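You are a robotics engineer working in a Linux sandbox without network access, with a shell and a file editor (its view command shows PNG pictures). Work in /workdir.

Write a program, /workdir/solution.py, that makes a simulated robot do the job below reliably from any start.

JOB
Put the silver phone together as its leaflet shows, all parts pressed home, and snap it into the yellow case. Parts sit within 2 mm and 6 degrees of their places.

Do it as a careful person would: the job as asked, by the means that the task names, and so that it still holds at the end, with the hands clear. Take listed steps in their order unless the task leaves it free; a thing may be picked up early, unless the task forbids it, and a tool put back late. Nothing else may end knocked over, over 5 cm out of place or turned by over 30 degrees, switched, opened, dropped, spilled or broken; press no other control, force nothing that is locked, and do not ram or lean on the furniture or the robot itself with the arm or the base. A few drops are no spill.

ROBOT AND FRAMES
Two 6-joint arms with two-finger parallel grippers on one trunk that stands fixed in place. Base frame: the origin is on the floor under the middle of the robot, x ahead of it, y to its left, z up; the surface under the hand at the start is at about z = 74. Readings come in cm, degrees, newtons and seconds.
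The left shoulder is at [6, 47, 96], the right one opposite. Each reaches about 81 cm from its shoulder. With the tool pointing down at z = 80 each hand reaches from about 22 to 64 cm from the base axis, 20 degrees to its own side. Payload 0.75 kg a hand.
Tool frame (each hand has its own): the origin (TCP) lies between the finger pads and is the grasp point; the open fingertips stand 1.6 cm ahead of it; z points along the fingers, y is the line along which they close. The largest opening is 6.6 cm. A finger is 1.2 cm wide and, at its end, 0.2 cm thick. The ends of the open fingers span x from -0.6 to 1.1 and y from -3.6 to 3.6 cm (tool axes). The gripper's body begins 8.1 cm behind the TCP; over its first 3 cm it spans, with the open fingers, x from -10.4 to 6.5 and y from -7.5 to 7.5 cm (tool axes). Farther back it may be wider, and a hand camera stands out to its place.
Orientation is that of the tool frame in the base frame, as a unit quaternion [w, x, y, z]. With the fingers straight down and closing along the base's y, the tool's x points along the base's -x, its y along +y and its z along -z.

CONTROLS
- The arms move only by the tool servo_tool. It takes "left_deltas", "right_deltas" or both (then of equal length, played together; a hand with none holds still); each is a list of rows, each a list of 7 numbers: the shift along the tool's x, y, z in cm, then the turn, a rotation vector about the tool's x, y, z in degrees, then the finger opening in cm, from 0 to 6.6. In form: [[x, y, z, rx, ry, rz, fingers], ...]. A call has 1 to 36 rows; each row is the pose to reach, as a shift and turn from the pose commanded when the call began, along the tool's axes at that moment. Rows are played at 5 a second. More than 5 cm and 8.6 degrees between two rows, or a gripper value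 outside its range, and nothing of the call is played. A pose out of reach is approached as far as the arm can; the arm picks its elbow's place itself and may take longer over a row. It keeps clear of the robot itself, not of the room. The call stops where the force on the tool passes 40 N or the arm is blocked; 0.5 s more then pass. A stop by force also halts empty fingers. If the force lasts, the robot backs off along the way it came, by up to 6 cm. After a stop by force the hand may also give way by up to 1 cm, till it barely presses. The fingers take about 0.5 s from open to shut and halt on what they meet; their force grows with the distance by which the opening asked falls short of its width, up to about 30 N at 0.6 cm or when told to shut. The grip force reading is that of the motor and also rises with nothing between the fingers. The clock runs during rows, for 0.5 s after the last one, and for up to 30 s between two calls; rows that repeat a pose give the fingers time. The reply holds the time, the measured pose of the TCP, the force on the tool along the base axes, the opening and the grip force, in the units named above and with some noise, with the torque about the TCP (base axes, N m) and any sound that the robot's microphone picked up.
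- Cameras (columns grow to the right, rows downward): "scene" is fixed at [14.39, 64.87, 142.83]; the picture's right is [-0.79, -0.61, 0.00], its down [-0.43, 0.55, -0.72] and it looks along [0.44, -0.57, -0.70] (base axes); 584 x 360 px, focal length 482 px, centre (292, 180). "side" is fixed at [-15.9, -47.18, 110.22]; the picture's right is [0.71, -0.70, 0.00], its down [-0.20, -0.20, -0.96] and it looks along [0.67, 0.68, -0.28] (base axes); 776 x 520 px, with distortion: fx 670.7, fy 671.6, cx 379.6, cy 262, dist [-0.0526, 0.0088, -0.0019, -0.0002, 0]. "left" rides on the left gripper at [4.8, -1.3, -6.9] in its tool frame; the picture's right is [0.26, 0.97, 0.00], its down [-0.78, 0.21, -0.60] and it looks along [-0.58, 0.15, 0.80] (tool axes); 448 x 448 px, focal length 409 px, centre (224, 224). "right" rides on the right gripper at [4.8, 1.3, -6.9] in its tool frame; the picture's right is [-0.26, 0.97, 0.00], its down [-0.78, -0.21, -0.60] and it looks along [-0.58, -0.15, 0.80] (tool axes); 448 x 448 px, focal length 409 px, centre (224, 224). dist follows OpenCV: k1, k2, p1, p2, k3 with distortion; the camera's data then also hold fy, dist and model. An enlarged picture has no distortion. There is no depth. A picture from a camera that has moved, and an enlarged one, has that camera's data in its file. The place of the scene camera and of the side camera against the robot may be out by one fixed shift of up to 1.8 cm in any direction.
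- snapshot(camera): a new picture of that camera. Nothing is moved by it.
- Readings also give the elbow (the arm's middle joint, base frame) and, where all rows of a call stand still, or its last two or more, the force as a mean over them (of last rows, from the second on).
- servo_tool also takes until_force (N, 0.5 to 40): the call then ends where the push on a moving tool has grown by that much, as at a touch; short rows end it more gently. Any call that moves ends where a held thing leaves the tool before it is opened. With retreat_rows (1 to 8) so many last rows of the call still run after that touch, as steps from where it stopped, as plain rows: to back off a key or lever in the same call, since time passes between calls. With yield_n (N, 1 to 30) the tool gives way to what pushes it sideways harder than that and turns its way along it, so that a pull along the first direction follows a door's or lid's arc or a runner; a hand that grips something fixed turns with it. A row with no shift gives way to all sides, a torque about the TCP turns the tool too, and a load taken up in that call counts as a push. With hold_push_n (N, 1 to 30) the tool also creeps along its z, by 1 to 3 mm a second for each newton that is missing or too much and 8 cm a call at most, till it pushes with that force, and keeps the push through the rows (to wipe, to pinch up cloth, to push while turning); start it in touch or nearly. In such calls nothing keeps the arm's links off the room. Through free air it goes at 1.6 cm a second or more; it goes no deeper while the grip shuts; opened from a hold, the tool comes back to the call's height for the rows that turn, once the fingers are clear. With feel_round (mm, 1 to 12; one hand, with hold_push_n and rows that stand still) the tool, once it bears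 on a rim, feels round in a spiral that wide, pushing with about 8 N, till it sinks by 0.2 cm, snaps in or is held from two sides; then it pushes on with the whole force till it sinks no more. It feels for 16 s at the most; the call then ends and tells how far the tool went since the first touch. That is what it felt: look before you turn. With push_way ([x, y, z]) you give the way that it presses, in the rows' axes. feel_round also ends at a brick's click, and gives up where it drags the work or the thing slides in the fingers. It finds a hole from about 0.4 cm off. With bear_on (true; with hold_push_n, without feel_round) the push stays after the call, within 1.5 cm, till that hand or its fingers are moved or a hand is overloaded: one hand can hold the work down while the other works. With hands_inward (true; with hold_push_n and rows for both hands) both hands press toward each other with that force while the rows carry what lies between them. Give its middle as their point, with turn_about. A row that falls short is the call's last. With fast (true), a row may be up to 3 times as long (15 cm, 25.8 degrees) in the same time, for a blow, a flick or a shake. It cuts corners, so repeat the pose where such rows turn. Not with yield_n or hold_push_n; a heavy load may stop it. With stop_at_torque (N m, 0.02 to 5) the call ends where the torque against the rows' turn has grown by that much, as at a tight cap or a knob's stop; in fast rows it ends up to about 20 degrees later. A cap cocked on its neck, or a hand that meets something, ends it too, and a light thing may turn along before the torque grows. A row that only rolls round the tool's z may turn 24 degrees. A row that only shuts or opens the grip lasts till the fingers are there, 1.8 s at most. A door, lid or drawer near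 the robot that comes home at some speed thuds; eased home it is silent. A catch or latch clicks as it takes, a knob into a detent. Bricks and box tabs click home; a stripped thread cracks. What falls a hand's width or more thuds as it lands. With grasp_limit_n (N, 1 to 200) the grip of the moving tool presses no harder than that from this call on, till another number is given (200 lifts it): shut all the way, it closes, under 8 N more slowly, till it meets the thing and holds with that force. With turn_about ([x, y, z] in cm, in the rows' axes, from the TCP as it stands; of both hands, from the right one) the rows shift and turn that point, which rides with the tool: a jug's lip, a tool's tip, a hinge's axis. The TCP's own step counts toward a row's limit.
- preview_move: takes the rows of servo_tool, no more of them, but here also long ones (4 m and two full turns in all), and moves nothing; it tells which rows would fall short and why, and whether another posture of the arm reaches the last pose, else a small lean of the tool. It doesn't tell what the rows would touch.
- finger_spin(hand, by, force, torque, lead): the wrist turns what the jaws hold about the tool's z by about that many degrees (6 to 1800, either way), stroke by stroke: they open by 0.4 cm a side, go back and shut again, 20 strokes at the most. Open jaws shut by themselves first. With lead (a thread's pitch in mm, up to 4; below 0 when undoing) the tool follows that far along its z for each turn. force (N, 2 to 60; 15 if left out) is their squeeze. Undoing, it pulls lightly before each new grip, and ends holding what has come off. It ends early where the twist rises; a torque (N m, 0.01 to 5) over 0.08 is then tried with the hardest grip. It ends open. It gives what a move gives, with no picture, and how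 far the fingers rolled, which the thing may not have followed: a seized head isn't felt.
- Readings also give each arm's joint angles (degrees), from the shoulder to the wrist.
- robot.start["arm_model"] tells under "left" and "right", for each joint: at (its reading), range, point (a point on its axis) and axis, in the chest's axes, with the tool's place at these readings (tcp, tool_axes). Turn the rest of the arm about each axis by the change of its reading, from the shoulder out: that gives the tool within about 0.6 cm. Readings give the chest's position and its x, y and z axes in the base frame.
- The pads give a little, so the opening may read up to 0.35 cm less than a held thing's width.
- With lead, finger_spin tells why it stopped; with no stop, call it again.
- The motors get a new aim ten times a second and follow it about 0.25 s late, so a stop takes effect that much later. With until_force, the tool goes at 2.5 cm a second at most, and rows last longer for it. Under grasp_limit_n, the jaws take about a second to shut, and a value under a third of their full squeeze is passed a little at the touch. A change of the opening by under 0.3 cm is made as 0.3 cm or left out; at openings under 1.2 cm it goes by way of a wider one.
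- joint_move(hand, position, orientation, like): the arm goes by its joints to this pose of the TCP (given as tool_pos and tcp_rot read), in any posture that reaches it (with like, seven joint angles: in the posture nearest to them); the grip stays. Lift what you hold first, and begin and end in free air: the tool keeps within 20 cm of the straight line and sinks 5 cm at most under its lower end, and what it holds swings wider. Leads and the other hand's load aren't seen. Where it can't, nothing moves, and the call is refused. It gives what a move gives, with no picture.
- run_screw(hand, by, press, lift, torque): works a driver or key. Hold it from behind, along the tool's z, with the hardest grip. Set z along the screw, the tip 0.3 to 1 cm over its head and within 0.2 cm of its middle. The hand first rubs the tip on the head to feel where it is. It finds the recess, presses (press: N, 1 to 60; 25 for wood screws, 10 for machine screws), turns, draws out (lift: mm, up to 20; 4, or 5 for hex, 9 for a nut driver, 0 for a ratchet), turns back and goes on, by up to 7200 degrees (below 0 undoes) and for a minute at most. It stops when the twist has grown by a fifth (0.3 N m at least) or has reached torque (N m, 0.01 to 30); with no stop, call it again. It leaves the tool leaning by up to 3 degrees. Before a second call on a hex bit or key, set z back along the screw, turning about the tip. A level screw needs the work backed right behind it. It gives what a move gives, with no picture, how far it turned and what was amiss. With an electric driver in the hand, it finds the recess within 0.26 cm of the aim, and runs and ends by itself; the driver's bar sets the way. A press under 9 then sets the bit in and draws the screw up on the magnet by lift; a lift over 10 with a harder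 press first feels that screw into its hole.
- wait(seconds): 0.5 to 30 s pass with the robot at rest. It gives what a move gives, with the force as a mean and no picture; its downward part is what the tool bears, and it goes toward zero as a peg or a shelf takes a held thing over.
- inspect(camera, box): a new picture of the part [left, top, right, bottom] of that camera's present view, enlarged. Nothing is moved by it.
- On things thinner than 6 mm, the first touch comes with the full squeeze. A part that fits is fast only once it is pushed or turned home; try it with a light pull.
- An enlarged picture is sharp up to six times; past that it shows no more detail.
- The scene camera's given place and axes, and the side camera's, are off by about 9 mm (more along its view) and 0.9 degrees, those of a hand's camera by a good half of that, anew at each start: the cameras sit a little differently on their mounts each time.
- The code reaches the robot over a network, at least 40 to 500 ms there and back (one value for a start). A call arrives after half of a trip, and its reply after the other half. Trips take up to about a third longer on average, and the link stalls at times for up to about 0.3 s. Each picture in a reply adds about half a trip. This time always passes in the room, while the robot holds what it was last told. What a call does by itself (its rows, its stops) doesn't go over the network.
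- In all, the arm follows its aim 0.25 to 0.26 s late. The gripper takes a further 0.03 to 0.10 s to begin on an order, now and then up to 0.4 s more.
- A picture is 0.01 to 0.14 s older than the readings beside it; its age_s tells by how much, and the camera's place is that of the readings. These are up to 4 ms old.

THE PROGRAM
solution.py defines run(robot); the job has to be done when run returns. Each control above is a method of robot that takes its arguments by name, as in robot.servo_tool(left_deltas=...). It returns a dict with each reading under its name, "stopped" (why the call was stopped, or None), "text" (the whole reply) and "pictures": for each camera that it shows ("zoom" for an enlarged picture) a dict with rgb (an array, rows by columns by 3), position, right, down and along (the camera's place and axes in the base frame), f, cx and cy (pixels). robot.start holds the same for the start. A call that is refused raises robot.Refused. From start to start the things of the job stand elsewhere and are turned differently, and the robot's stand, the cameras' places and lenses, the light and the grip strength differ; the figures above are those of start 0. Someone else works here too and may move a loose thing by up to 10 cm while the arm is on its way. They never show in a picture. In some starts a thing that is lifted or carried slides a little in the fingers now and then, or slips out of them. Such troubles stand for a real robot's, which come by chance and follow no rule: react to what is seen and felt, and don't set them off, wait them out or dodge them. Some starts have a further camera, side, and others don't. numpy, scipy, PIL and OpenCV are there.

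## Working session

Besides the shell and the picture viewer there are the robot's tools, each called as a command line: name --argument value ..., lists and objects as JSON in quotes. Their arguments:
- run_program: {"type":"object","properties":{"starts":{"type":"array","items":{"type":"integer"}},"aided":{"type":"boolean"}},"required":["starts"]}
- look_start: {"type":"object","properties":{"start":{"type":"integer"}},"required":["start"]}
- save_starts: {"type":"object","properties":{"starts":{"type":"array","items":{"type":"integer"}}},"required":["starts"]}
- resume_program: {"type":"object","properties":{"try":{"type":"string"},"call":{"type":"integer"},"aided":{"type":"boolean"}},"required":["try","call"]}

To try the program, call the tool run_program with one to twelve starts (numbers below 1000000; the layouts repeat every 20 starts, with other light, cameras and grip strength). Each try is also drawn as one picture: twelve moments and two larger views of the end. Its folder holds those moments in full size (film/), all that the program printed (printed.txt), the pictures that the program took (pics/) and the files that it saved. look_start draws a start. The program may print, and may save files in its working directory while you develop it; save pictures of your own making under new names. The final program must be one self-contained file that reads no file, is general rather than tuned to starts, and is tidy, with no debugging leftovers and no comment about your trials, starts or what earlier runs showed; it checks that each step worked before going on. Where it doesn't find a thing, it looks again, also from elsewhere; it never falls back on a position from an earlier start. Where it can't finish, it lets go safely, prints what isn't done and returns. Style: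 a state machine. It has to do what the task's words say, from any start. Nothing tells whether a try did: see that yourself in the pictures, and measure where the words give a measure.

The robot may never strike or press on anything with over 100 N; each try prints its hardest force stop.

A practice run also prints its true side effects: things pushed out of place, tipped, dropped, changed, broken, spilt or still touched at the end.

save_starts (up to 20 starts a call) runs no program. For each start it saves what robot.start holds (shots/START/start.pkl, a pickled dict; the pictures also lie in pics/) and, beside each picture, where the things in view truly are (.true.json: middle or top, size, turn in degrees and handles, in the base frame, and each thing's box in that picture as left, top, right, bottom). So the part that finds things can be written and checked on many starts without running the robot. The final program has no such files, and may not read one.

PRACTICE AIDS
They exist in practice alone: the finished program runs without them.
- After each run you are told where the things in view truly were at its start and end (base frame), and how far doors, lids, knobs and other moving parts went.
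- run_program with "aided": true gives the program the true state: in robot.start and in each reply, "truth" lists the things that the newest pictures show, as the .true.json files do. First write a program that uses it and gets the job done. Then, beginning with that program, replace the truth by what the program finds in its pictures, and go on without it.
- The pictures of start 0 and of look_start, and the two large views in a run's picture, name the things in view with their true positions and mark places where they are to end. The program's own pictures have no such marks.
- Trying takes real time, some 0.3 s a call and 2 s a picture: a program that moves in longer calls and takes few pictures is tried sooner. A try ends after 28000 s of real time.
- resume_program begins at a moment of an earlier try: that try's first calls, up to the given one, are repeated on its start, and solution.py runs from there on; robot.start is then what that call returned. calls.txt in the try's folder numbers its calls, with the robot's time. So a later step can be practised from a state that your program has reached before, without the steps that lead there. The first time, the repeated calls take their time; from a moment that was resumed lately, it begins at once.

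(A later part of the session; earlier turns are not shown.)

```bash
cd /workdir && wc -l src/*.py && cat src/a_geom.py src/b_vision.py
```

```text
   70 src/a_geom.py
  262 src/b_vision.py
   61 src/c_fingers.py
  166 src/d_things.py
  215 src/e_arm.py
   61 src/f_map.py
   44 src/g_find.py
  225 src/h_bench.py
  138 src/i_plan.py
  227 src/j_job.py
 1469 total
import copy
import itertools
import math
from dataclasses import dataclass, replace

import cv2
import numpy as np
from scipy.optimize import least_squares
from scipy.spatial.transform import Rotation


# ---------------------------------------------------------------- rigid motions (cm, degrees)

def pose(position=(0, 0, 0), turn=None):
    T = np.eye(4)
    T[:3, 3] = position
    if turn is not None:
        T[:3, :3] = turn
    return T


def inv(T):
    return pose(-T[:3, :3].T @ T[:3, 3], T[:3, :3].T)


def rot(vector):
    return cv2.Rodrigues(np.radians(np.asarray(vector, float)))[0]


def rotvec(R):
    return Rotation.from_matrix(R[:3, :3]).as_rotvec(degrees=True)


def flat(x, y, z, yaw):
    return pose((x, y, z), rot([0, 0, yaw]))


def yaw_of(T):
    return math.degrees(math.atan2(T[1, 0] - T[0, 1], T[0, 0] + T[1, 1]))


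def tilt_of(T):
    return math.degrees(math.acos(np.clip(T[2, 2], -1, 1)))


def wrap(angle):
    return (angle + 180) % 360 - 180


def carry(T, points):
    return np.asarray(points, float) @ T[:3, :3].T + T[:3, 3]


def nudge(T, step):
    """T shifted and turned along its own axes."""
    return T @ pose(step[:3], rot(step[3:]))


def between(A, B):
    """The shift and turn, along A's axes, that lead from A to B."""
    D = inv(A) @ B
    return np.r_[D[:3, 3], rotvec(D)]


def raised(T, height):
    return pose((0, 0, height)) @ T


def norm(v):
    return float(np.linalg.norm(v))


# ---------------------------------------------------------------- outlines in pictures

# How the inside of an outline differs in colour from what lies round it.
CONTRAST = {
    "any": (0, 0, 0), "light": (.33, .33, .33), "dark": (-.33, -.33, -.33), "yellow": (.4, .4, -.8),
    "red": (.8, -.4, -.4), "warm": (.7, 0, -.7), "green": (-.9, 1.2, -.3), "blue": (-.7, 0, .7),
}
KEYS = list(CONTRAST)
WEIGHTS = np.array(list(CONTRAST.values()), np.float32)


def box(x, y, sx, sy, r=0.0):
    """Corners, anticlockwise, of a rectangle with rounded corners."""
    points = []
    for k, (a, b) in enumerate([(1, 1), (-1, 1), (-1, -1), (1, -1)]):
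        for t in np.radians(90 * k + (np.linspace(0, 90, 7) if r > 0.3 else np.array([0, 90] if r else [0]))):
            points.append((x + a * (sx / 2 - r) + r * math.cos(t), y + b * (sy / 2 - r) + r * math.sin(t)))
    return np.array(points)


def disc(x, y, r):
    t = np.linspace(0, 2 * math.pi, 16, endpoint=False)
    return np.c_[x + r * np.cos(t), y + r * np.sin(t)]


@dataclass
class Outline:
    """A closed edge at height z. A wall below it ends at 'foot'; seen from its open side, the edge shows there."""
    corners: np.ndarray
    z: float
    contrast: str
    foot: float = None
    hollow: bool = False
    tag: str = ""
    weight: float = 1.0


class Shape:
    """Points along a thing's outlines, and the blocks (low and high corner) of it that can hide them."""

    def __init__(self, outlines, spacing, blocks=(), counts=None):
        rows, self.tags, self.counts = [], [], []
        for o in outlines:
            for a, b in zip(o.corners, np.roll(o.corners, -1, axis=0)):
                length = norm(b - a)
                n = counts[len(self.counts)] if counts else int(length / spacing + 0.5) * (length > 0.17)
                self.counts.append(n)
                for k in range(n):
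                    along = (b - a) / length
                    p = (a + b) / 2 + along * (k - (n - 1) / 2) * (length - min(0.1, length / 2)) / n
                    rows.append([*p, o.z, o.z if o.foot is None else o.foot, along[1], -along[0],
                                 -1 if o.hollow else 1, KEYS.index(o.contrast), o.weight])
                    self.tags.append(o.tag)
        rows = np.array(rows)
        self.top, self.foot, self.side = rows[:, :3], rows[:, 3], rows[:, 6]
        self.out = np.c_[rows[:, 4:6], np.zeros(len(rows))]
        self.along = np.cross([0, 0, 1], self.out)
        self.key, self.weight = rows[:, 7].astype(int), rows[:, 8]
        self.tags = np.array(self.tags)
        self.blocks = np.array(blocks, float).reshape(-1, 2, 3)

    def seen_from(self, eye):
        """The edge points as they show from this place, and which of them are in plain view."""
        points = self.top.copy()
        facing = self.side * np.einsum("ij,ij->i", eye - points, self.out) > 0
        points[facing, 2] = self.foot[facing]
        return points, ~hidden(points, eye, self.blocks)


def hidden(points, eye, blocks):
    ray = eye - points
    ray[np.abs(ray) < 1e-9] = 1e-9
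    gone = np.zeros(len(points), bool)
    for low, high in blocks:
        a, b = (low + 0.01 - points) / ray, (high - 0.01 - points) / ray
        gone |= np.maximum(np.minimum(a, b).max(1), 0) < np.maximum(a, b).min(1)
    return gone


class Picture:
    """A picture, the pixels that show the room rather than the hand, and its camera's given pose."""

    def __init__(self, data):
        self.rgb = np.asarray(data["rgb"], np.float32)
        self.f, self.centre = data["f"], np.array([data["cx"], data["cy"]]) - 0.5
        axes = np.array([data["right"], data["down"], data["along"]]).T
        self.given = pose(data["position"], Rotation.from_matrix(axes).as_matrix())
        self.clear = np.ones(self.rgb.shape[:2], np.uint8)
        self.blurs = {}

    def project(self, points):
        return self.f * points[..., :2] / np.maximum(points[..., 2:], 0.3) + self.centre

    def blurred(self, level):
        if level not in self.blurs:
            self.blurs[level] = cv2.GaussianBlur(self.rgb, (0, 0), 0.6 * 2 ** level)
        return self.blurs[level]

    def shows(self, pixels, margin=2):
        h, w = self.clear.shape
        u, v = np.round(pixels).astype(int).T
        inside = (u >= margin) & (u < w - margin) & (v >= margin) & (v < h - margin)
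        return inside & (self.clear[v.clip(0, h - 1), u.clip(0, w - 1)] > 0)

    def cover(self, points, grow=0):
        """Marks the hull of these points (camera axes) as hidden."""
        hull = cv2.convexHull(np.round(self.project(points)).clip(-2e4, 2e4).astype(np.int32))
        cv2.fillConvexPoly(self.clear, hull, 0)
        if grow:
            cv2.polylines(self.clear, [hull], True, 0, int(2 * grow))


def find_edges(picture, points, along, out, key, reach):
    """Looks across each edge (camera axes), up to 'reach' cm or 2 px to both sides.

    Gives the pixels found, the directions across, the contrast there and the reach in pixels."""
    pixels = picture.project(points)
    way = picture.project(points + 0.01 * along) - pixels
    way /= np.linalg.norm(way, axis=1, keepdims=True) + 1e-12
    across = np.c_[way[:, 1], -way[:, 0]]
    across *= np.sign(np.einsum("ij,ij->i", across, picture.project(points + 0.01 * out) - pixels) + 1e-12)[:, None]
    span = max(2.0, reach * picture.f / np.median(points[:, 2]))
    level = max(0, round(math.log2(span / 5)))
    step = 0.5 * 2 ** level
    n = int(span / step) + 1
    offsets = np.arange(-n - 2, n + 3) * step
    profile = 0
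    for side in (-2, 0, 2):
        grid = (pixels + side * step * way)[:, None] + offsets[None, :, None] * across[:, None]
        profile = profile + cv2.remap(picture.blurred(level), grid.astype(np.float32), None, cv2.INTER_CUBIC,
                                      borderMode=cv2.BORDER_REPLICATE) / 3
    change = (profile[:, :-2] - profile[:, 2:]) * 2.5
    response = np.where((key == 0)[:, None], np.linalg.norm(change, axis=2) * 0.577,
                        np.einsum("ijk,ik->ij", change, WEIGHTS[key]))
    left, mid, right = response[:, :-2], response[:, 1:-1], response[:, 2:]
    peaks = np.where((mid > left) & (mid >= right) & (mid > 0), mid, 0)
    best = np.argmax(np.sqrt(peaks) * np.exp(-0.7 * (offsets[2:-2] / span) ** 2), axis=1)
    i = np.arange(len(points))
    a, b, c = left[i, best], mid[i, best], right[i, best]
    shift = offsets[2:-2][best] + step * np.clip(0.5 * (c - a) / np.maximum(2 * b - a - c, 1e-6), -0.5, 0.5)
    return pixels + shift[:, None] * across, across, peaks[i, best], span


@dataclass
class Fit:
    T: np.ndarray       # the thing in the camera's axes
    score: float        # share of the edges in view that were found where they belong
    seen: float         # share of the edges that are in view
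    info: np.ndarray    # inverse covariance of a nudge of T, from the pictures alone
    pull: np.ndarray    # that matrix times the nudge that the pictures alone would ask for
    found: np.ndarray   # for each edge point: 1 found, 0 missing, nan out of view

    @property
    def merit(self):
        return self.score * min(1.0, 0.4 + self.seen)


def edges_of(pictures, shape, T, reach, use=None):
    """For each picture: the shape's points in view, where their edges were found, and how sure that is."""
    points, visible = shape.seen_from(inv(T)[:3, 3])
    if use is not None:
        visible = visible & use
    inside = carry(T, points)
    for picture in pictures:
        i = np.flatnonzero(visible & picture.shows(picture.project(inside)) & (inside[:, 2] > 2))
        if len(i):
            pixels, across, contrast, span = find_edges(picture, inside[i], shape.along[i] @ T[:3, :3].T,
                                                        shape.out[i] @ T[:3, :3].T, shape.key[i], reach)
            sure = np.clip((contrast - 4) / 12, 0, 1) * picture.shows(pixels)
            yield picture, i, points[i], pixels, across, sure, span


def fit(pictures, shape, guess, spread, reaches=(0.3, 0.15, 0.07, 0.03, 0.015), use=None, start=None):
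    """Lays the shape over pictures taken from one place. 'spread' tells how far the guess may be out."""
    T = (guess if start is None else start).copy()
    prior = np.diag(1 / np.square(spread))
    found = np.full(len(shape.top), np.nan)
    for reach in reaches:
        views = list(edges_of(pictures, shape, T, reach, use))
        for round_ in range(5):
            info, pull = np.zeros((6, 6)), np.zeros(6)
            found[:] = np.nan
            for picture, i, points, pixels, across, sure, span in views:
                inside = carry(T, points)
                miss = np.einsum("ij,ij->i", pixels - picture.project(inside), across)
                slope = np.c_[across, -np.einsum("ij,ij->i", across, inside[:, :2]) / inside[:, 2]]
                slope = slope * (picture.f / inside[:, 2:]) @ T[:3, :3]
                J = np.c_[slope, np.radians(np.cross(points, slope))]
                scale = max(0.35, span * (0.5, 0.35, 0.25, 0.18, 0.18)[round_])
                w = shape.weight[i] * sure / (1 + (miss / scale) ** 2) ** 2 / (1.5 * scale) ** 2
                info += J.T @ (w[:, None] * J)
                pull += J.T @ (w * miss)
                near = np.abs(miss) < np.maximum(0.9, 0.02 * picture.f / inside[:, 2])
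                found[i] = np.fmax(found[i], near * sure)
            step = np.linalg.solve(info + prior, pull + prior @ between(T, guess))
            T, pull = nudge(T, step), pull - info @ step
    shown = ~np.isnan(found)
    score = np.average(found[shown], weights=shape.weight[shown]) if shown.any() else 0.0
    return Fit(T, float(score), float(shape.weight[shown].sum() / shape.weight.sum()), info, pull, found)


def from_above(picture, plane, half, cell):
    """The picture as a map of the x-y plane of 'plane' (camera axes), and which cells of it are in view."""
    n = 2 * int(half / cell) + 1
    K = np.array([[picture.f, 0, picture.centre[0]], [0, picture.f, picture.centre[1]], [0, 0, 1]])
    H = K @ plane[:3, [0, 1, 3]] @ np.array([[cell, 0, -(n // 2) * cell], [0, cell, -(n // 2) * cell], [0, 0, 1]])
    level = max(0, round(math.log2(0.7 * cell * picture.f / max(plane[2, 3], 8))))
    flags = cv2.INTER_LINEAR | cv2.WARP_INVERSE_MAP
    view = cv2.warpPerspective(picture.blurred(level), H, (n, n), flags=flags, borderMode=cv2.BORDER_REPLICATE)
    clear = cv2.warpPerspective(picture.clear * 255, H, (n, n), flags=flags) > 250
    v, u = np.mgrid[:n, :n]
    return view, clear & (H[2, 0] * u + H[2, 1] * v + H[2, 2] > 2)


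def search(picture, shape, plane, half, yaws, cell, count=3, use=None):
    """Poses on 'plane' (camera axes), within 'half' cm of its origin, at which the shape's edges match best."""
    eye = inv(plane)[:3, 3]
    level = float(np.median(shape.top[:, 2]))
    pad = int((np.linalg.norm(shape.top[:, :2], axis=1).max() + 1) / cell) + 2
    n = 2 * int(half / cell) + 1
    view, clear = from_above(picture, plane @ pose((0, 0, level)), (n // 2 + pad + 0.5) * cell, cell)
    clear = cv2.erode(clear.astype(np.uint8), np.ones((3, 3), np.uint8))
    gx, gy = cv2.Sobel(view, cv2.CV_32F, 1, 0) / 4, cv2.Sobel(view, cv2.CV_32F, 0, 1) / 4
    maps = {}

    def response(key, sector):
        sector %= 12 if key == 0 else 24
        if (key, sector) not in maps:
            c, s = math.cos(sector * math.pi / 12), math.sin(sector * math.pi / 12)
            if key == 0:
                size = np.sqrt((gx * gx + gy * gy).mean(2))
                part = np.sqrt(np.square(c * gx + s * gy).mean(2))
            else:
                x, y = gx @ WEIGHTS[key], gy @ WEIGHTS[key]
                size, part = np.hypot(x, y), np.maximum(-(c * x + s * y), 0)
            match = ((part / (size + 1e-3)) ** 8 * size / (size + 12) * clear).astype(np.float32)
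            maps[key, sector] = 0.5 * (match + cv2.dilate(match, np.ones((3, 3), np.uint8))) + 0.15 * (1 - clear)
        return maps[key, sector]

    best, best_yaw = np.zeros((n, n), np.float32), np.zeros((n, n), np.float32)
    for yaw in yaws:
        turn = flat(0, 0, 0, yaw)
        points, visible = shape.seen_from(carry(inv(turn), eye))
        i = np.flatnonzero(visible if use is None else visible & use)
        i = i[np.linspace(0, len(i) - 1, min(len(i), 130)).astype(int)]
        points, out = carry(turn, points[i]), shape.out[i] @ turn[:3, :3].T
        spots = points[:, :2] + (points[:, :2] - eye[:2]) * (points[:, 2:] - level) / (eye[2] - points[:, 2:])
        spots = np.round(spots / cell).astype(int).clip(-pad, pad) + pad
        sectors = np.round(np.arctan2(out[:, 1], out[:, 0]) * 12 / math.pi).astype(int)
        total = np.zeros((n, n), np.float32)
        for (u, v), key, sector, w in zip(spots, shape.key[i], sectors, shape.weight[i] / shape.weight[i].sum()):
            total += np.float32(w) * response(key, sector)[v:v + n, u:u + n]
        best_yaw[total > best] = yaw
        best = np.maximum(best, total)
    results = []
    for _ in range(count):
        v, u = np.unravel_index(np.argmax(best), best.shape)
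        results.append((float(best[v, u]), plane @ flat((u - n // 2) * cell, (v - n // 2) * cell, 0, best_yaw[v, u])))
        cv2.circle(best, (int(u), int(v)), max(2, pad // 5), 0, -1)
    return results
```

```bash
cd /workdir && cat src/c_fingers.py src/d_things.py
```

```text
# ---------------------------------------------------------------- the fingers as the hand's camera sees them

TIP = pose((0.37, 0, 1.6))      # the hand's frame: the middle of the fingertips' ends, in the tool frame
TIP_HALF = 0.50                 # half a fingertip's width
TIP_THICK = 0.153
OUTER_EDGE = np.array([0.198, 0.4385, -1])      # ways in which a finger's long edges run back from its tip
FAR_EDGE = np.array([-0.344, 0.092, -1])


def finger_corners(opening):
    """Outer, inner and far corner of the tip of the finger on the +y side (hand axes)."""
    y = opening / 2
    return np.array([[TIP_HALF, y + TIP_THICK, 0.02], [TIP_HALF, y, 0], [-TIP_HALF, y, 0]])


class FingerEdges:
    """The edges of both open fingers, made to be fitted like a Shape."""

    def __init__(self, opening):
        outer, inner, far = finger_corners(opening)
        rows = []
        for a, b, out, n in [(outer, inner, (0, 0, 1), 3), (inner, far, (0, -1, 0.5), 10),
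                             (outer, outer + 2.2 * OUTER_EDGE, (0, 1, 0), 20), (far, far + 2.2 * FAR_EDGE, (0, -1, 0), 20)]:
            for t in np.linspace(0.3, 0.7, n) if n == 3 else np.linspace(0.08, 0.92, n):
                rows += [np.array([a + t * (b - a), (b - a) / norm(b - a), out]) * (1, side, 1) for side in (1, -1)]
        self.top, self.along, self.out = np.array(rows).transpose(1, 0, 2)
        self.key, self.weight = np.full(len(rows), KEYS.index("dark")), np.ones(len(rows))

    def seen_from(self, eye):
        inner_face = self.out[:, 1] * self.top[:, 1] < 0
        return self.top, ~inner_face | ((self.top[:, 1] - eye[1]) * np.sign(self.top[:, 1]) > 0.5)


def find_mount(picture, opening, given):
    """Where the hand's camera truly sits in the hand's frame, judged by the open fingers in its picture."""
    edges = FingerEdges(opening)
    points, out = carry(inv(given), edges.top), edges.out @ given[:3, :3]
    light = cv2.GaussianBlur(picture.rgb.max(2), (0, 0), 1.5)
    lateral = np.arange(-2.4, 2.41, 0.1)
    shifts = np.array(np.meshgrid(lateral, lateral, np.arange(-3.3, 3.31, 0.3))).reshape(3, -1).T
    score = np.zeros(len(shifts))
    for point, way in zip(points, out):
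        pixels = [picture.project(point + shifts + side * way).astype(np.float32)[None] for side in (0.12, -0.12)]
        a, b = [np.hstack([cv2.remap(light, part, None, cv2.INTER_LINEAR, borderValue=-1e4)
                           for part in np.array_split(p, 4, axis=1)])[0] for p in pixels]
        score += np.where((a >= 0) & (b >= 0), np.clip((a - b) / (np.abs(a + b) + 20), -0.3, 0.3), 0.05)
    guess = pose(shifts[np.argmax(score)]) @ inv(given)
    return fit([picture], edges, guess, (1, 1, 1, 0.7, 0.7, 0.7), (0.25, 0.15, 0.08, 0.04, 0.02))


def cover_fingers(picture, mount, opening):
    outer, inner, far = finger_corners(opening)
    y = opening / 2
    wedge = [outer, inner, far, outer + 5.3 * OUTER_EDGE, (1.6, y + 0.3, -5.3), far + 5.3 * FAR_EDGE]
    knuckle = [(x, y + dy, z) for x, dy, z in [(1.85, 0.45, -5.6), (1.6, 2.7, -5.1), (1.9, 0.45, -7.3), (1.9, 2.9, -7.3),
                                               (-2.4, 0.4, -5.3), (-2.6, 0.4, -7.5), (-2.6, 2.9, -7.5)]]
    for part in (wedge, knuckle):
        for side in (1, -1):
            picture.cover(carry(inv(mount), np.array(part) * (1, side, 1)), 2.5 + picture.f / 400)


# ---------------------------------------------------------------- the things of the job
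# Each thing's origin is the middle of its underside. Once put together, all have their axes alike.

TABLE = 74.0
BOARD_TOP, RISER_TOP = 0.47, 1.3            # parts lie ready on foam risers, which stand on two boards
FLOOR, RIB, RIM = 0.107, 0.337, 0.626       # heights within the frame
CASE_FLOOR, CASE_WALL = 0.15, 0.86
DOWN = pose(turn=np.diag([-1.0, 1, -1]))    # a hand that points down
OPEN = 6.6

POCKETS = {
    "camera": (-5.151, 1.252, 1.768, 2.271), "earpiece": (-5.150, -1.248, 1.467, 2.170),
    "logic": (-2.901, 0, 2.267, 5.069), "battery": (1.293, 0, 5.762, 5.068), "speaker": (5.191, 1.530, 1.667, 1.708),
    "charger": (5.189, -0.231, 1.664, 1.526), "motor": (5.190, -1.761, 1.664, 1.224),
}


@dataclass
class Grasp:
    hand: np.ndarray        # in the thing's axes
    width: float
    opening: float          # of the jaws on their way down
    lean: float
    cost: float


def grasps(size, turns, depths, shifts=(0,), wall=None):
    """Ways to take a thing between the fingertips: across its whole width, or by one wall that thick."""
    for turn, depth, shift, lean in itertools.product(turns, depths, shifts, (0, 12, -12, 24, -24, 35, -35)):
        width = size[1 if turn % 180 == 0 else 0]
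        for side in (0,) if wall is None else (-1, 1):
            place = (shift, side * (width - (wall or 0)) / 2, depth + 0.3 * abs(math.sin(math.radians(lean))))
            hand = flat(0, 0, 0, turn) @ pose(place, rot([0, lean, 0])) @ DOWN
            cost = 0.06 * abs(lean) + 0.25 * abs(shift) + 0.2 * depths.index(depth)
            for room, extra in ((1.4, 0), (0.7, 0.4)):
                yield Grasp(hand, wall or width, min(OPEN, (wall or width) + room), lean, cost + extra)


def block(corners, low, high):
    return [[*corners.min(0), low], [*corners.max(0), high]]


def walls(sx, sy, thick, height):
    x, y = sx / 2, sy / 2
    return [[[-x, -y, 0], [x, thick - y, height]], [[-x, y - thick, 0], [x, y, height]],
            [[-x, -y, 0], [thick - x, y, height]], [[x - thick, -y, 0], [x, y, height]]]


class Thing:
    """How a thing looks (outlines, blocks), what room it takes (solids), how it is held and where it belongs."""

    def __init__(self, key, name, size, outlines, spacing, blocks=(), solids=None, turns=360):
        self.key, self.name, self.size, self.turns = key, name, np.array(size), turns
        self.outlines, self.blocks, self.spacing = outlines, list(blocks), spacing
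        self.shape = Shape(outlines, spacing, blocks)
        self.solids = solids or [block(box(0, 0, *size[:2]), 0, size[2])]
        self.grasps, self.squeeze = [], 10
        self.base, self.seat, self.drop = None, None, 0.0
        self.T, self.lost, self.level = None, True, False

    def belongs(self, base, place, drop):
        """Its seat in another thing, and the least height over that seat from which it is let go."""
        self.base, self.seat, self.drop = base, pose(place), drop

    def corners(self, grow=0.0):
        x, y, h = self.size[0] / 2 + grow, self.size[1] / 2 + grow, self.size[2]
        return np.array([(a, b, c) for c in (0, h) for a, b in [(x, y), (-x, y), (-x, -y), (x, -y)]])

    def footprint(self, grow=0.0, T=None):
        return carry(self.T if T is None else T, self.corners(grow)[:4])[:, :2].astype(np.float32)

    def outlines_beside(self, part):
        """Those that still show with this part in its seat."""
        return [o for o in self.outlines if o.tag != part.key and (part.key != "screen" or o.tag == "rim")]

    def take_in(self, part):
        """From now on the part is a piece of this thing."""
        x, y, z = part.seat[:3, 3]
        added = part.outlines if part.size.max() > 5.5 else part.outlines[1:]
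        self.outlines = self.outlines_beside(part) + [
            replace(o, corners=o.corners + (x, y), z=o.z + z, foot=o.foot and o.foot + z) for o in added]
        self.shape = Shape(self.outlines, self.spacing, self.blocks)
        self.solids = self.solids + list(np.array(part.solids) + (x, y, z))
        self.size[2] = max(self.size[2], z + part.size[2])


def make_board():
    return Thing("board", "parts board", (17, 17, BOARD_TOP), [Outline(box(0, 0, 17, 17, 0.4), BOARD_TOP, "light")], 0.4, turns=90)


def make_riser(size):
    """The foam under a part of this size."""
    sx, sy, height = size[0] - 0.5, size[1] - 0.5, RISER_TOP - BOARD_TOP
    return Thing("riser", "riser", (sx, sy, height), [Outline(box(0, 0, sx, sy), height, "red", 0)], 0.2, turns=180)


def make_case():
    outlines = [Outline(box(0, 0, 13.23, 6.41, 1.1), CASE_WALL, "yellow", 0.08),
                Outline(box(-5.147, 1.184, 1.757, 1.809, 0.1), CASE_FLOOR, "blue", 0, True, "frame")]
    solids = walls(13.3, 6.42, 0.22, CASE_WALL) + [block(box(0, 0, 13.3, 6.42), 0, CASE_FLOOR)]
    case = Thing("case", "yellow case", (13.3, 6.42, CASE_WALL), outlines, 0.2, walls(13.1, 6.3, 0.15, 0.8), solids)
    case.grasps = [*grasps(case.size, (0, 180), (0.4,), (0, -2, 2, -4, 4), 0.2), *grasps(case.size, (90, 270), (0.4,), wall=0.2)]
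    case.squeeze = 20
    return case


def make_frame(case):
    outlines = [Outline(box(*place), RIB, "light", FLOOR, True, key) for key, place in POCKETS.items()]
    outlines += [Outline(box(-2.901, 0, 1.206, 3.008), FLOOR, "warm", tag="logic"),
                 Outline(disc(-5.150, 1.252, 0.606), FLOOR, "dark", tag="camera"),
                 Outline(box(0, 0, 12.46, 5.56, 0.75), RIM, "dark", tag="screen"),
                 Outline(box(0, 0, 12.78, 5.885, 0.9), RIM, "warm", tag="rim", weight=0.5)]
    rim = walls(12.78, 5.885, 0.16, RIM)
    frame = Thing("frame", "phone", (12.78, 5.885, RIM), outlines, 0.15, rim, rim + [block(box(0, 0, 12.78, 5.885), 0, RIB)])
    frame.grasps, frame.squeeze = list(grasps(frame.size, (0, 180), (0.2,), (0, -1.2, 1.2, -2.4, 2.4))), 22
    frame.belongs(case, (0, 0, CASE_FLOOR), CASE_WALL - CASE_FLOOR + 0.03)
    return frame


def make_parts(frame):
    """The parts, in the leaflet's order."""
    def part(key, name, size, outlines, spacing=0.07, raised=(), turns=360, depths=(0.12,), shifts=(0,)):
        blocks = [block(outlines[k].corners, outlines[0].z, outlines[k].z) for k in raised]
        thing = Thing(key, name, size, outlines, spacing, blocks, turns=turns)
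        thing.grasps = list(grasps(size, (0, 180) if size[0] > OPEN else (0, 90, 180, 270), depths, shifts))
        if key in POCKETS:
            thing.belongs(frame, (*POCKETS[key][:2], FLOOR), RIB - FLOOR + 0.05)
        return thing

    thin = (-0.08, 0.0)
    logic = part("logic", "logic board", (2.2, 5.0, 0.29), [
        Outline(box(0, 0, 2.202, 5.004, 0.1), 0.087, "green", 0.05), Outline(box(0, 1.555, 1.815, 1.512), 0.284, "light"),
        Outline(box(-0.403, -0.095, 0.903, 1.295), 0.29, "dark", 0.087, tag="shield", weight=0.3),
        Outline(box(0.601, -0.097, 0.418, 1.315), 0.287, "warm", tag="shield"),
        Outline(box(0.101, -1.951, 1.324, 0.817), 0.278, "red")], 0.1, (1, 2, 3, 4), depths=thin)
    shield = part("shield", "shield lid", (1.9, 1.67, 0.11), [
        Outline(box(0, 0, 1.893, 1.668, 0.15), 0.106, "any", 0.05), Outline(box(-0.468, 0, 0.296, 0.9), 0.21, "yellow", 0.106),
        Outline(box(0.348, 0, 0.875, 0.89), 0.375, "any")], raised=(1, 2), depths=thin)
    earpiece = part("earpiece", "earpiece", (1.4, 2.1, 0.37), [
        Outline(box(0, 0, 1.404, 2.105, 0.1), 0.341, "dark", 0.05), Outline(box(0, 0, 0.614, 1.414), 0.376, "light"),
        Outline(box(0, 0, 0.305, 1.106), 0.376, "dark")], turns=180)
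    camera = part("camera", "camera module", (1.7, 2.2, 0.42), [
        Outline(box(0, 0, 1.694, 2.192, 0.1), 0.401, "any", 0.05), Outline(box(0.381, 0, 0.865, 0.905), 0.43, "warm"),
        Outline(box(0.6, 0, 0.302, 0.996), 0.431, "dark")])
    charger = part("charger", "charging board", (1.6, 1.46, 0.39), [
        Outline(box(0, 0, 1.605, 1.459, 0.1), 0.096, "blue", 0.05), Outline(box(-0.451, 0, 0.31, 0.92), 0.222, "yellow", 0.096),
        Outline(box(0.351, 0, 0.86, 0.893), 0.396, "warm")], raised=(1, 2), depths=thin)
    charger.solids = [block(box(0, 0, 1.6, 1.46), 0, 0.1), block(box(0.08, 0, 1.4, 0.92), 0, 0.39)]
    motor = part("motor", "vibration motor", (1.6, 1.165, 0.37), [
        Outline(box(0, 0, 1.603, 1.166, 0.1), 0.355, "warm", 0.05), Outline(box(0, 0, 1.018, 0.617), 0.376, "blue")], turns=180)
    speaker = part("speaker", "loudspeaker", (1.6, 1.64, 0.4), [
        Outline(box(0, 0, 1.601, 1.643, 0.1), 0.378, "dark", 0.05), Outline(disc(0, 0, 0.614), 0.411, "light"),
        Outline(disc(0, 0, 0.319)[::2], 0.411, "dark")], turns=180)
    battery = part("battery", "battery", (5.69, 4.99, 0.41), [
        Outline(box(0, 0, 5.69, 4.99, 0.12), 0.413, "red", 0.056), Outline(box(2.353, 0, 0.812, 4.804), 0.413, "green"),
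        Outline(box(2.405, -1.207, 0.379, 1.087), 0.413, "dark")], 0.15, depths=(0.12, 0.22), shifts=(0, -0.8, 0.8, -1.6, 1.6))
    screen = part("screen", "screen", (12.64, 5.744, 0.305), [
        Outline(box(0, 0, 12.64, 5.744, 0.8), 0.305, "any", 0.144),
        Outline(np.array([(-5.829, -1.158), (-5.829, -2.594), (-4.331, -2.594)]), 0.305, "yellow"),
        Outline(box(-6.003, 0, 0.213, 1.34, 0.08), 0.305, "light")], 0.15, depths=(0.03,), shifts=(0, -1.2, 1.2, -2.4, 2.4))
    shield.belongs(frame, (-2.9, -0.1, 0.39), 0.1)
    screen.belongs(frame, (0, 0, 0.48), RIM - 0.48 + 0.05)
    battery.squeeze = screen.squeeze = 16
    return [logic, shield, earpiece, camera, charger, motor, speaker, battery, screen]
```

```bash
cd /workdir && cat src/e_arm.py src/f_map.py src/g_find.py
```

```text
# ---------------------------------------------------------------- an arm

JOINTS = [0, 1, 3, 4, 5, 6]     # waist, shoulder, elbow, forearm roll, wrist pitch and roll among the readings
STIFFNESS = np.array([430, 430, 520, 700, 700, 700])    # N cm for each degree that a joint is short of its aim
DRAG = np.array([0.1, 0.7, 0.2, 0.1, 0.1, 0.1])         # degrees by which friction holds a moving joint back
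JERK = np.array([0.2, 0.45, 0.35, 0.6, 0.6, 0.45])      # the smallest step that a joint makes once it breaks loose
CREEP_LEAD = np.array([0.1, 0.5, 0.2, 0, 0, 0.15])      # led by no more than this, a joint creeps without breaking loose
CREEP_TIME = np.array([7, 22, 7, 10, 10, 10])           # seconds in which it then covers that lead


class Trouble(Exception):
    """A step can't go on as planned."""


class Arm:
    """One arm. 'hand' is where the fingertips truly are: the readings, mended by what the camera has shown."""

    def __init__(self, robot, side):
        self.robot, self.side = robot, side
        start, model = robot.start, robot.start["arm_model"][side]
        chest = pose(start["chest position"], np.array(start["chest axes"]).T)
        axes = np.array(model["axis"])[JOINTS] @ chest[:3, :3].T
        self.axes = axes / np.linalg.norm(axes, axis=1, keepdims=True)
        self.pivots = carry(chest, np.array(model["point"])[JOINTS])
        self.shoulder = self.pivots[1]
        self.home, self.limits = np.array(model["at"])[JOINTS], np.array(model["range"])[JOINTS]
        self.home_tool = self.tool_of(start)
        self.errors = np.zeros(15)      # of the joints' zeros, of the fingertips' place on the wrist and of the shoulder's place
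        self.sag = np.zeros(6)          # how far the joints' aims lead them when they bear no friction
        self.q = self.home
        self.read(start)
        self.aim, self.grip, self.parked = self.tool, OPEN, False
        self.load, self.held = None, None       # the thing between the fingers, and its pose in the hand's axes
        picture = Picture(start["pictures"][side])
        self.given_mount = inv(self.tool) @ picture.given
        self.lens = picture
        self.mount = inv(find_mount(picture, self.opening, inv(TIP) @ self.given_mount).T)

    # Readings and geometry.

    def tool_of(self, reply):
        w, x, y, z = reply[self.side + "_tcp_rot"]
        return pose(reply[self.side + "_tool_pos"], Rotation.from_quat([x, y, z, w]).as_matrix())

    def read(self, reply):
        self.tool, self.clock = self.tool_of(reply), reply["clock"]
        self.q = self.solve(self.tool, np.array(reply[self.side + "_joint angles"])[JOINTS])
        self.opening = reply[self.side + "_grip_width"]
        self.force = np.array(reply[self.side + "_wrist_force"])

    def chain(self, q):
        """The tool's pose at these joint angles, and its change with each of them."""
        T, axes, pivots = np.eye(4), [], []
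        for axis, pivot, angle in zip(self.axes, self.pivots, q - self.home):
            axes.append(T[:3, :3] @ axis)
            pivots.append(carry(T, pivot))
            R = rot(axis * angle)
            T = T @ pose(pivot - R @ pivot, R)
        T = T @ self.home_tool
        return T, np.c_[np.radians(np.cross(axes, T[:3, 3] - pivots)), axes].T

    def solve(self, tool, q):
        for _ in range(25):
            T, J = self.chain(q)
            miss = np.r_[tool[:3, 3] - T[:3, 3], rotvec(tool @ inv(T))]
            if norm(miss) < 1e-4:
                break
            step = np.linalg.solve(J.T @ J + 1e-6 * np.eye(6), J.T @ miss)
            q = q + step * min(1, 20 / np.abs(step).max())
        return q

    def hand_at(self, q, errors=None):
        errors = self.errors if errors is None else errors
        return pose(errors[12:]) @ nudge(self.chain(q + errors[:6])[0] @ TIP, errors[6:12])

    @property
    def hand(self):
        return self.hand_at(self.q)

    def levers(self, point):
        """How far this point, riding on the hand, moves for a degree of each joint."""
        tool, J = self.chain(self.q + self.errors[:6])
        return J[:3] + np.radians(np.cross(J[3:].T, point - self.errors[12:] - tool[:3, 3])).T

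    def stretch(self, hand):
        """How far the wrist is from the shoulder with the fingertips there."""
        return norm(carry(hand, (0, 0, -21.6)) - self.shoulder)

    def bearing(self, point):
        return math.degrees(math.atan2(point[1] - self.shoulder[1], point[0] - self.shoulder[0]))

    def angles_for(self, hand, spare=0.0):
        """The joint readings that put the fingertips there with so many degrees to spare, or None."""
        if self.stretch(hand) > 62:
            return None
        tool = pose(-self.errors[12:]) @ hand @ inv(nudge(TIP, self.errors[6:12]))
        q = np.array([self.home[0], 25, 85, 0, 70, self.home[5]])
        q[0] += wrap(self.bearing(carry(hand, (0, 0, -21.6))) - self.bearing(self.chain(q)[0][:3, 3])) * self.axes[0, 2]
        T, J = self.chain(q)
        q[5] += yaw_of(tool @ inv(T)) * np.sign(J[5, 5])
        q = self.solve(tool, q)
        if norm(between(self.chain(q)[0], tool)) > 0.01:
            return None
        q = wrap(q - self.errors[:6])
        room = np.minimum(q - self.limits[:, 0], self.limits[:, 1] - q).min()
        return q if room > 2 + spare / 2 and q[2] > 18 + spare and q[4] > 8 + spare / 2 else None

    # Moves.

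    def play(self, aims, grip=None, **options):
        """Sends the tool through these commanded poses. Gives the sounds that were heard."""
        self.grip = self.grip if grip is None else float(np.clip(grip, 0, OPEN))
        path, heard = [self.aim], []
        for aim in aims:
            last, step = path[-1], between(path[-1], aim)
            count = max(1, math.ceil(norm(step[:3]) / 4.7), math.ceil(norm(step[3:]) / 8.2))
            path += [nudge(last, step * k / count) for k in range(1, count + 1)]
        for first in range(1, len(path), 20):
            part = path[first:first + 20]
            rows = [[*map(float, between(self.aim, T)), self.grip] for T in part]
            reply = self.robot.servo_tool(**{self.side + "_deltas": rows}, **options)
            self.read(reply)
            self.aim = part[-1]
            heard += [line for line in reply["text"].splitlines() if line.startswith("heard")]
            if reply["stopped"] or "as far as the arm can" in reply["text"]:
                self.aim = self.tool
                raise Trouble(reply["stopped"] or "the " + self.side + " arm fell short")
        return " ".join(heard)

    def command(self, q):
        return self.chain(q + self.sag)[0]

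    def glide(self, hand, grip=None, stride=4.0):
        """Takes the fingertips there along a straight line, leading each joint by its friction."""
        goal = self.angles_for(hand)
        if goal is None:
            raise Trouble("the " + self.side + " arm can't reach that far")
        start, (A, B) = self.q, (self.tool, self.chain(goal)[0])
        count = max(1, math.ceil(norm(B[:3, 3] - A[:3, 3]) / stride), math.ceil(np.abs(goal - start).max() / 7))
        path = [start]
        for t in np.arange(1, count + 1) / count:
            q = start + t * (goal - start)
            straight = self.solve(pose(A[:3, 3] + t * (B[:3, 3] - A[:3, 3]), self.chain(q)[0][:3, :3]), q)
            path.append(straight if np.abs(straight - q).max() < 30 and straight[2] > 15 else q)
        ways = np.sign(np.diff(path, axis=0)) * (np.ptp(path, axis=0) > JERK)
        self.play([self.command(q + way * DRAG) for q, way in zip(path[1:], ways)], grip)
        moved = np.abs(self.q - start) > JERK
        self.sag = np.where(moved, self.solve(self.aim, self.q) - self.q - ways[-1] * DRAG, self.sag)

    def creep(self, hand, across, upward, point=(0, 0, 0), turn=1.0, tries=30):
        """Eases a point of the hand to its place in this pose, to within so many cm and degrees. Tells if it got there."""
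        rest = self.q + self.sag
        for _ in range(tries):
            q, clock, here = self.q, self.clock, carry(self.hand, point)
            miss, twist = carry(hand, point) - here, between(self.hand, hand)[5]
            there = norm(miss[:2]) < across and abs(miss[2]) < upward and abs(twist) < turn
            if there:
                break
            levers = self.levers(here)
            roll = twist * (abs(twist) > turn / 2) * (self.chain(q)[1][3:, 5] @ hand[:3, 2])
            wanted = np.r_[np.linalg.solve(levers[:, :3], miss - levers[:, 5] * roll), 0, 0, roll]
            lead = np.clip((1 + CREEP_TIME / 3) * wanted, -CREEP_LEAD, CREEP_LEAD)
            self.play([self.chain(np.where(CREEP_LEAD > 0, q + self.sag + lead, rest))[0]] * 3)
            felt = (self.q - q) * (CREEP_TIME / (self.clock - clock) + 0.5)
            self.sag = self.sag + 0.25 * np.clip(lead - felt, -CREEP_LEAD, CREEP_LEAD)
        self.relax()
        return there

    def relax(self, grip=None):
        """Takes the load off the joints, so that they stay where they are."""
        self.play([self.command(self.q)], grip)

    def jaws(self, grip, **options):
        self.play([self.aim] * 2, grip, **options)

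    def bear_down(self, hand, force):
        """Presses straight down at this pose, and eases off again. Gives the sounds that were heard."""
        q = self.angles_for(hand)
        lead = np.degrees(self.levers(hand[:3, 3]).T @ (0, 0, -force)) / STIFFNESS
        drag = np.sign(lead) * DRAG * (np.abs(lead) > JERK)
        ramp = [self.command(q + drag + share * lead) for share in (0, 0.2, 0.4, 0.6, 0.8, 1, 1, 1)]
        heard = self.play(ramp)
        self.borne = self.force
        return heard + self.play([self.command(q + share * lead) for share in (0.6, 0.3, 0)])

    # Pictures.

    def look(self, points=None):
        """A picture of the hand's camera, enlarged round these points (base frame) if any are given."""
        if points is None:
            picture = Picture(self.robot.snapshot(camera=self.side)["pictures"][self.side])
        else:
            size = len(self.lens.rgb)
            pixels = self.lens.project(carry(inv(self.hand @ self.mount), points)).clip(0, size)
            half = int(np.clip(np.ptp(pixels, axis=0).max() / 2 + 12, size / 12 + 1, size / 2))
            u, v = np.clip((pixels.min(0) + pixels.max(0)) / 2, half, size - half).astype(int).tolist()
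            reply = self.robot.inspect(camera=self.side, box=[u - half, v - half, u + half, v + half])
            picture = Picture(reply["pictures"]["zoom"])
        return self.adopt(picture)

    def adopt(self, picture):
        picture.arm, picture.q = self, self.solve(picture.given @ inv(self.given_mount), self.q)
        cover_fingers(picture, self.mount, self.opening)
        return picture

    def viewpoint(self, point, distance, swing=0.0):
        """A pose of the hand from which its camera looks at this point, as nearly from above as the arm allows."""
        for lean in (14, 7, 0, -10, -20, -30):
            hand = flat(0, 0, 0, self.bearing(point) + swing) @ pose(turn=rot([0, lean, 0])) @ DOWN
            hand[:3, 3] = point - carry(hand @ self.mount, (0, 0, distance))
            if self.angles_for(hand, 10) is not None:
                return hand
        return None


# ---------------------------------------------------------------- where things lie, and how the arms err

ARM_DOUBT = np.array([1.5, 1, 1, 3, 3, 3, 0.1, 0.1, 0.1, 0.5, 0.5, 0.7, 0.5, 0.5, 0.2])
PLAY = np.array([0.07, 0.07, 0.07, 0.15, 0.15, 0.15])       # what a calibrated hand may still be out by
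SIZE_DOUBT = 0.0006     # by how much a thing may look too large, in radians


class Map:
    """A Kalman filter over the errors of both arms and the poses of the things."""

    def __init__(self, arms, things):
        self.arms, self.things = arms, things
        self.slot = {arm: np.arange(15) + 15 * k for k, arm in enumerate(arms)}
        self.slot.update({thing: np.arange(6) + 15 * len(arms) + 6 * k for k, thing in enumerate(things)})
        self.doubt = np.diag(np.r_[np.tile(ARM_DOUBT, len(arms)), np.ones(6 * len(things))] ** 2)

    def place(self, thing, T, spread):
        i = self.slot[thing]
        self.doubt[i], self.doubt[:, i] = 0, 0
        self.doubt[i, i] = np.square(spread)
        thing.T = T

    def loosen(self, item, spread):
        i = self.slot[item]
        self.doubt[i, i] += np.square(spread)

    def predict(self, arm, q, thing):
        """The thing in the camera's axes, its change with the filter's state, and the covariance of the hand's play."""
        hand = arm.hand_at(q)
        T = inv(hand @ arm.mount) @ thing.T
        H = np.zeros((6, len(self.doubt)))
        H[:, self.slot[thing]] = np.eye(6)
        H[:, self.slot[arm]] = np.transpose([between(T, inv(arm.hand_at(q, arm.errors + step) @ arm.mount) @ thing.T)
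                                             for step in 0.01 * np.eye(15)]) / 0.01
        G = H[:, self.slot[arm][6:12]]
        return T, H, G @ np.diag(PLAY ** 2) @ G.T

    def spread(self, arm, q, thing):
        T, H, play = self.predict(arm, q, thing)
        return np.sqrt(np.diag(H @ self.doubt @ H.T + play))

    def learn(self, arm, q, thing, found):
        """Takes in a fit of the thing in a picture from these joint angles."""
        info, pull = found.info / 6, found.pull / 6
        total = np.zeros(len(self.doubt))
        for _ in range(3):
            T, H, play = self.predict(arm, q, thing)
            ray = np.r_[inv(T)[:3, 3], 0, 0, 0]
            play += np.outer(ray, ray) * (SIZE_DOUBT * norm(ray) / thing.size.max()) ** 2
            gain = self.doubt @ H.T @ np.linalg.inv(np.eye(6) + info @ (H @ self.doubt @ H.T + play))
            step = gain @ (info @ (between(T, found.T) + H @ total) + pull) - total
            total += step
            for item in self.arms:
                item.errors = item.errors + step[self.slot[item]]
            for item in self.things:
                if item.T is not None:
                    item.T = nudge(item.T, step[self.slot[item]])
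        self.doubt -= gain @ info @ H @ self.doubt
        self.doubt = (self.doubt + self.doubt.T) / 2


# ---------------------------------------------------------------- finding things in a hand's pictures

ADRIFT = np.array([1.5, 1.5, 0.8, 8, 8, 6])     # how little is known of a thing that may lie on others
FLAT = np.array([1.5, 1.5, 0.03, 0.1, 0.1, 6])  # and of one that lies flat on something known


def camera_of(picture):
    return picture.arm.hand_at(picture.q) @ picture.arm.mount


def middle_of(picture):
    """The spot of the table in the middle of the picture."""
    C = camera_of(picture)
    return C[:3, 3] + C[:3, 2] * (TABLE - C[2, 3]) / C[2, 2]


def refine(picture, shape, guess, spread, reach):
    """Fits the shape from this guess, whose edges may be 'reach' cm out."""
    finest = max(0.02, 1.5 * guess[2, 3] / picture.f)
    steps = max(3, math.ceil(math.log(max(reach, finest) / finest) / math.log(1.7)) + 1)
    return fit([picture], shape, guess, spread, np.geomspace(max(reach, finest), finest, steps))


def hunt(picture, thing, plane, half, swing, lifts, spread, count=3, coarse=1.0, shape=None):
    """Fits of the thing, the best first, within 'half' cm and 'swing' degrees of a pose on or near a plane (base frame)."""
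    shape, plane = shape or thing.shape, inv(camera_of(picture)) @ plane
    cell = coarse * max(0.04 + 0.012 * thing.size.max() * min(1, half / 3), 1.6 * norm(plane[:3, 3]) / picture.f)
    step = math.degrees(3.5 * cell / norm(thing.size[:2]))
    swing = min(swing, thing.turns / 2)
    yaws = np.linspace(-swing, swing, 2 * math.ceil(swing / step) + 1)
    seeds = [seed for lift in lifts for seed in search(picture, shape, plane @ pose((0, 0, lift)), half, yaws, cell, count)]
    seeds.sort(key=lambda seed: -seed[0])
    fits = [refine(picture, shape, T, spread, 2.5 * cell) for _, T in seeds[:count + len(lifts) // 2] if T[2, 3] > 3]
    return sorted(fits, key=lambda found: -found.merit)


def right_way_round(picture, thing, found, spread):
    """The best of the ways in which the thing's outline could lie there."""
    square = thing.size[0] < 1.4 * thing.size[1] and thing.size[1] < 1.4 * thing.size[0]
    turns = [turn for turn in range(0, thing.turns, 90 if square else 180) if turn]
    twins = [refine(picture, thing.shape, found.T @ flat(0, 0, 0, turn), spread, 0.12) for turn in turns]
    return max([found] + twins, key=lambda twin: twin.merit)
```

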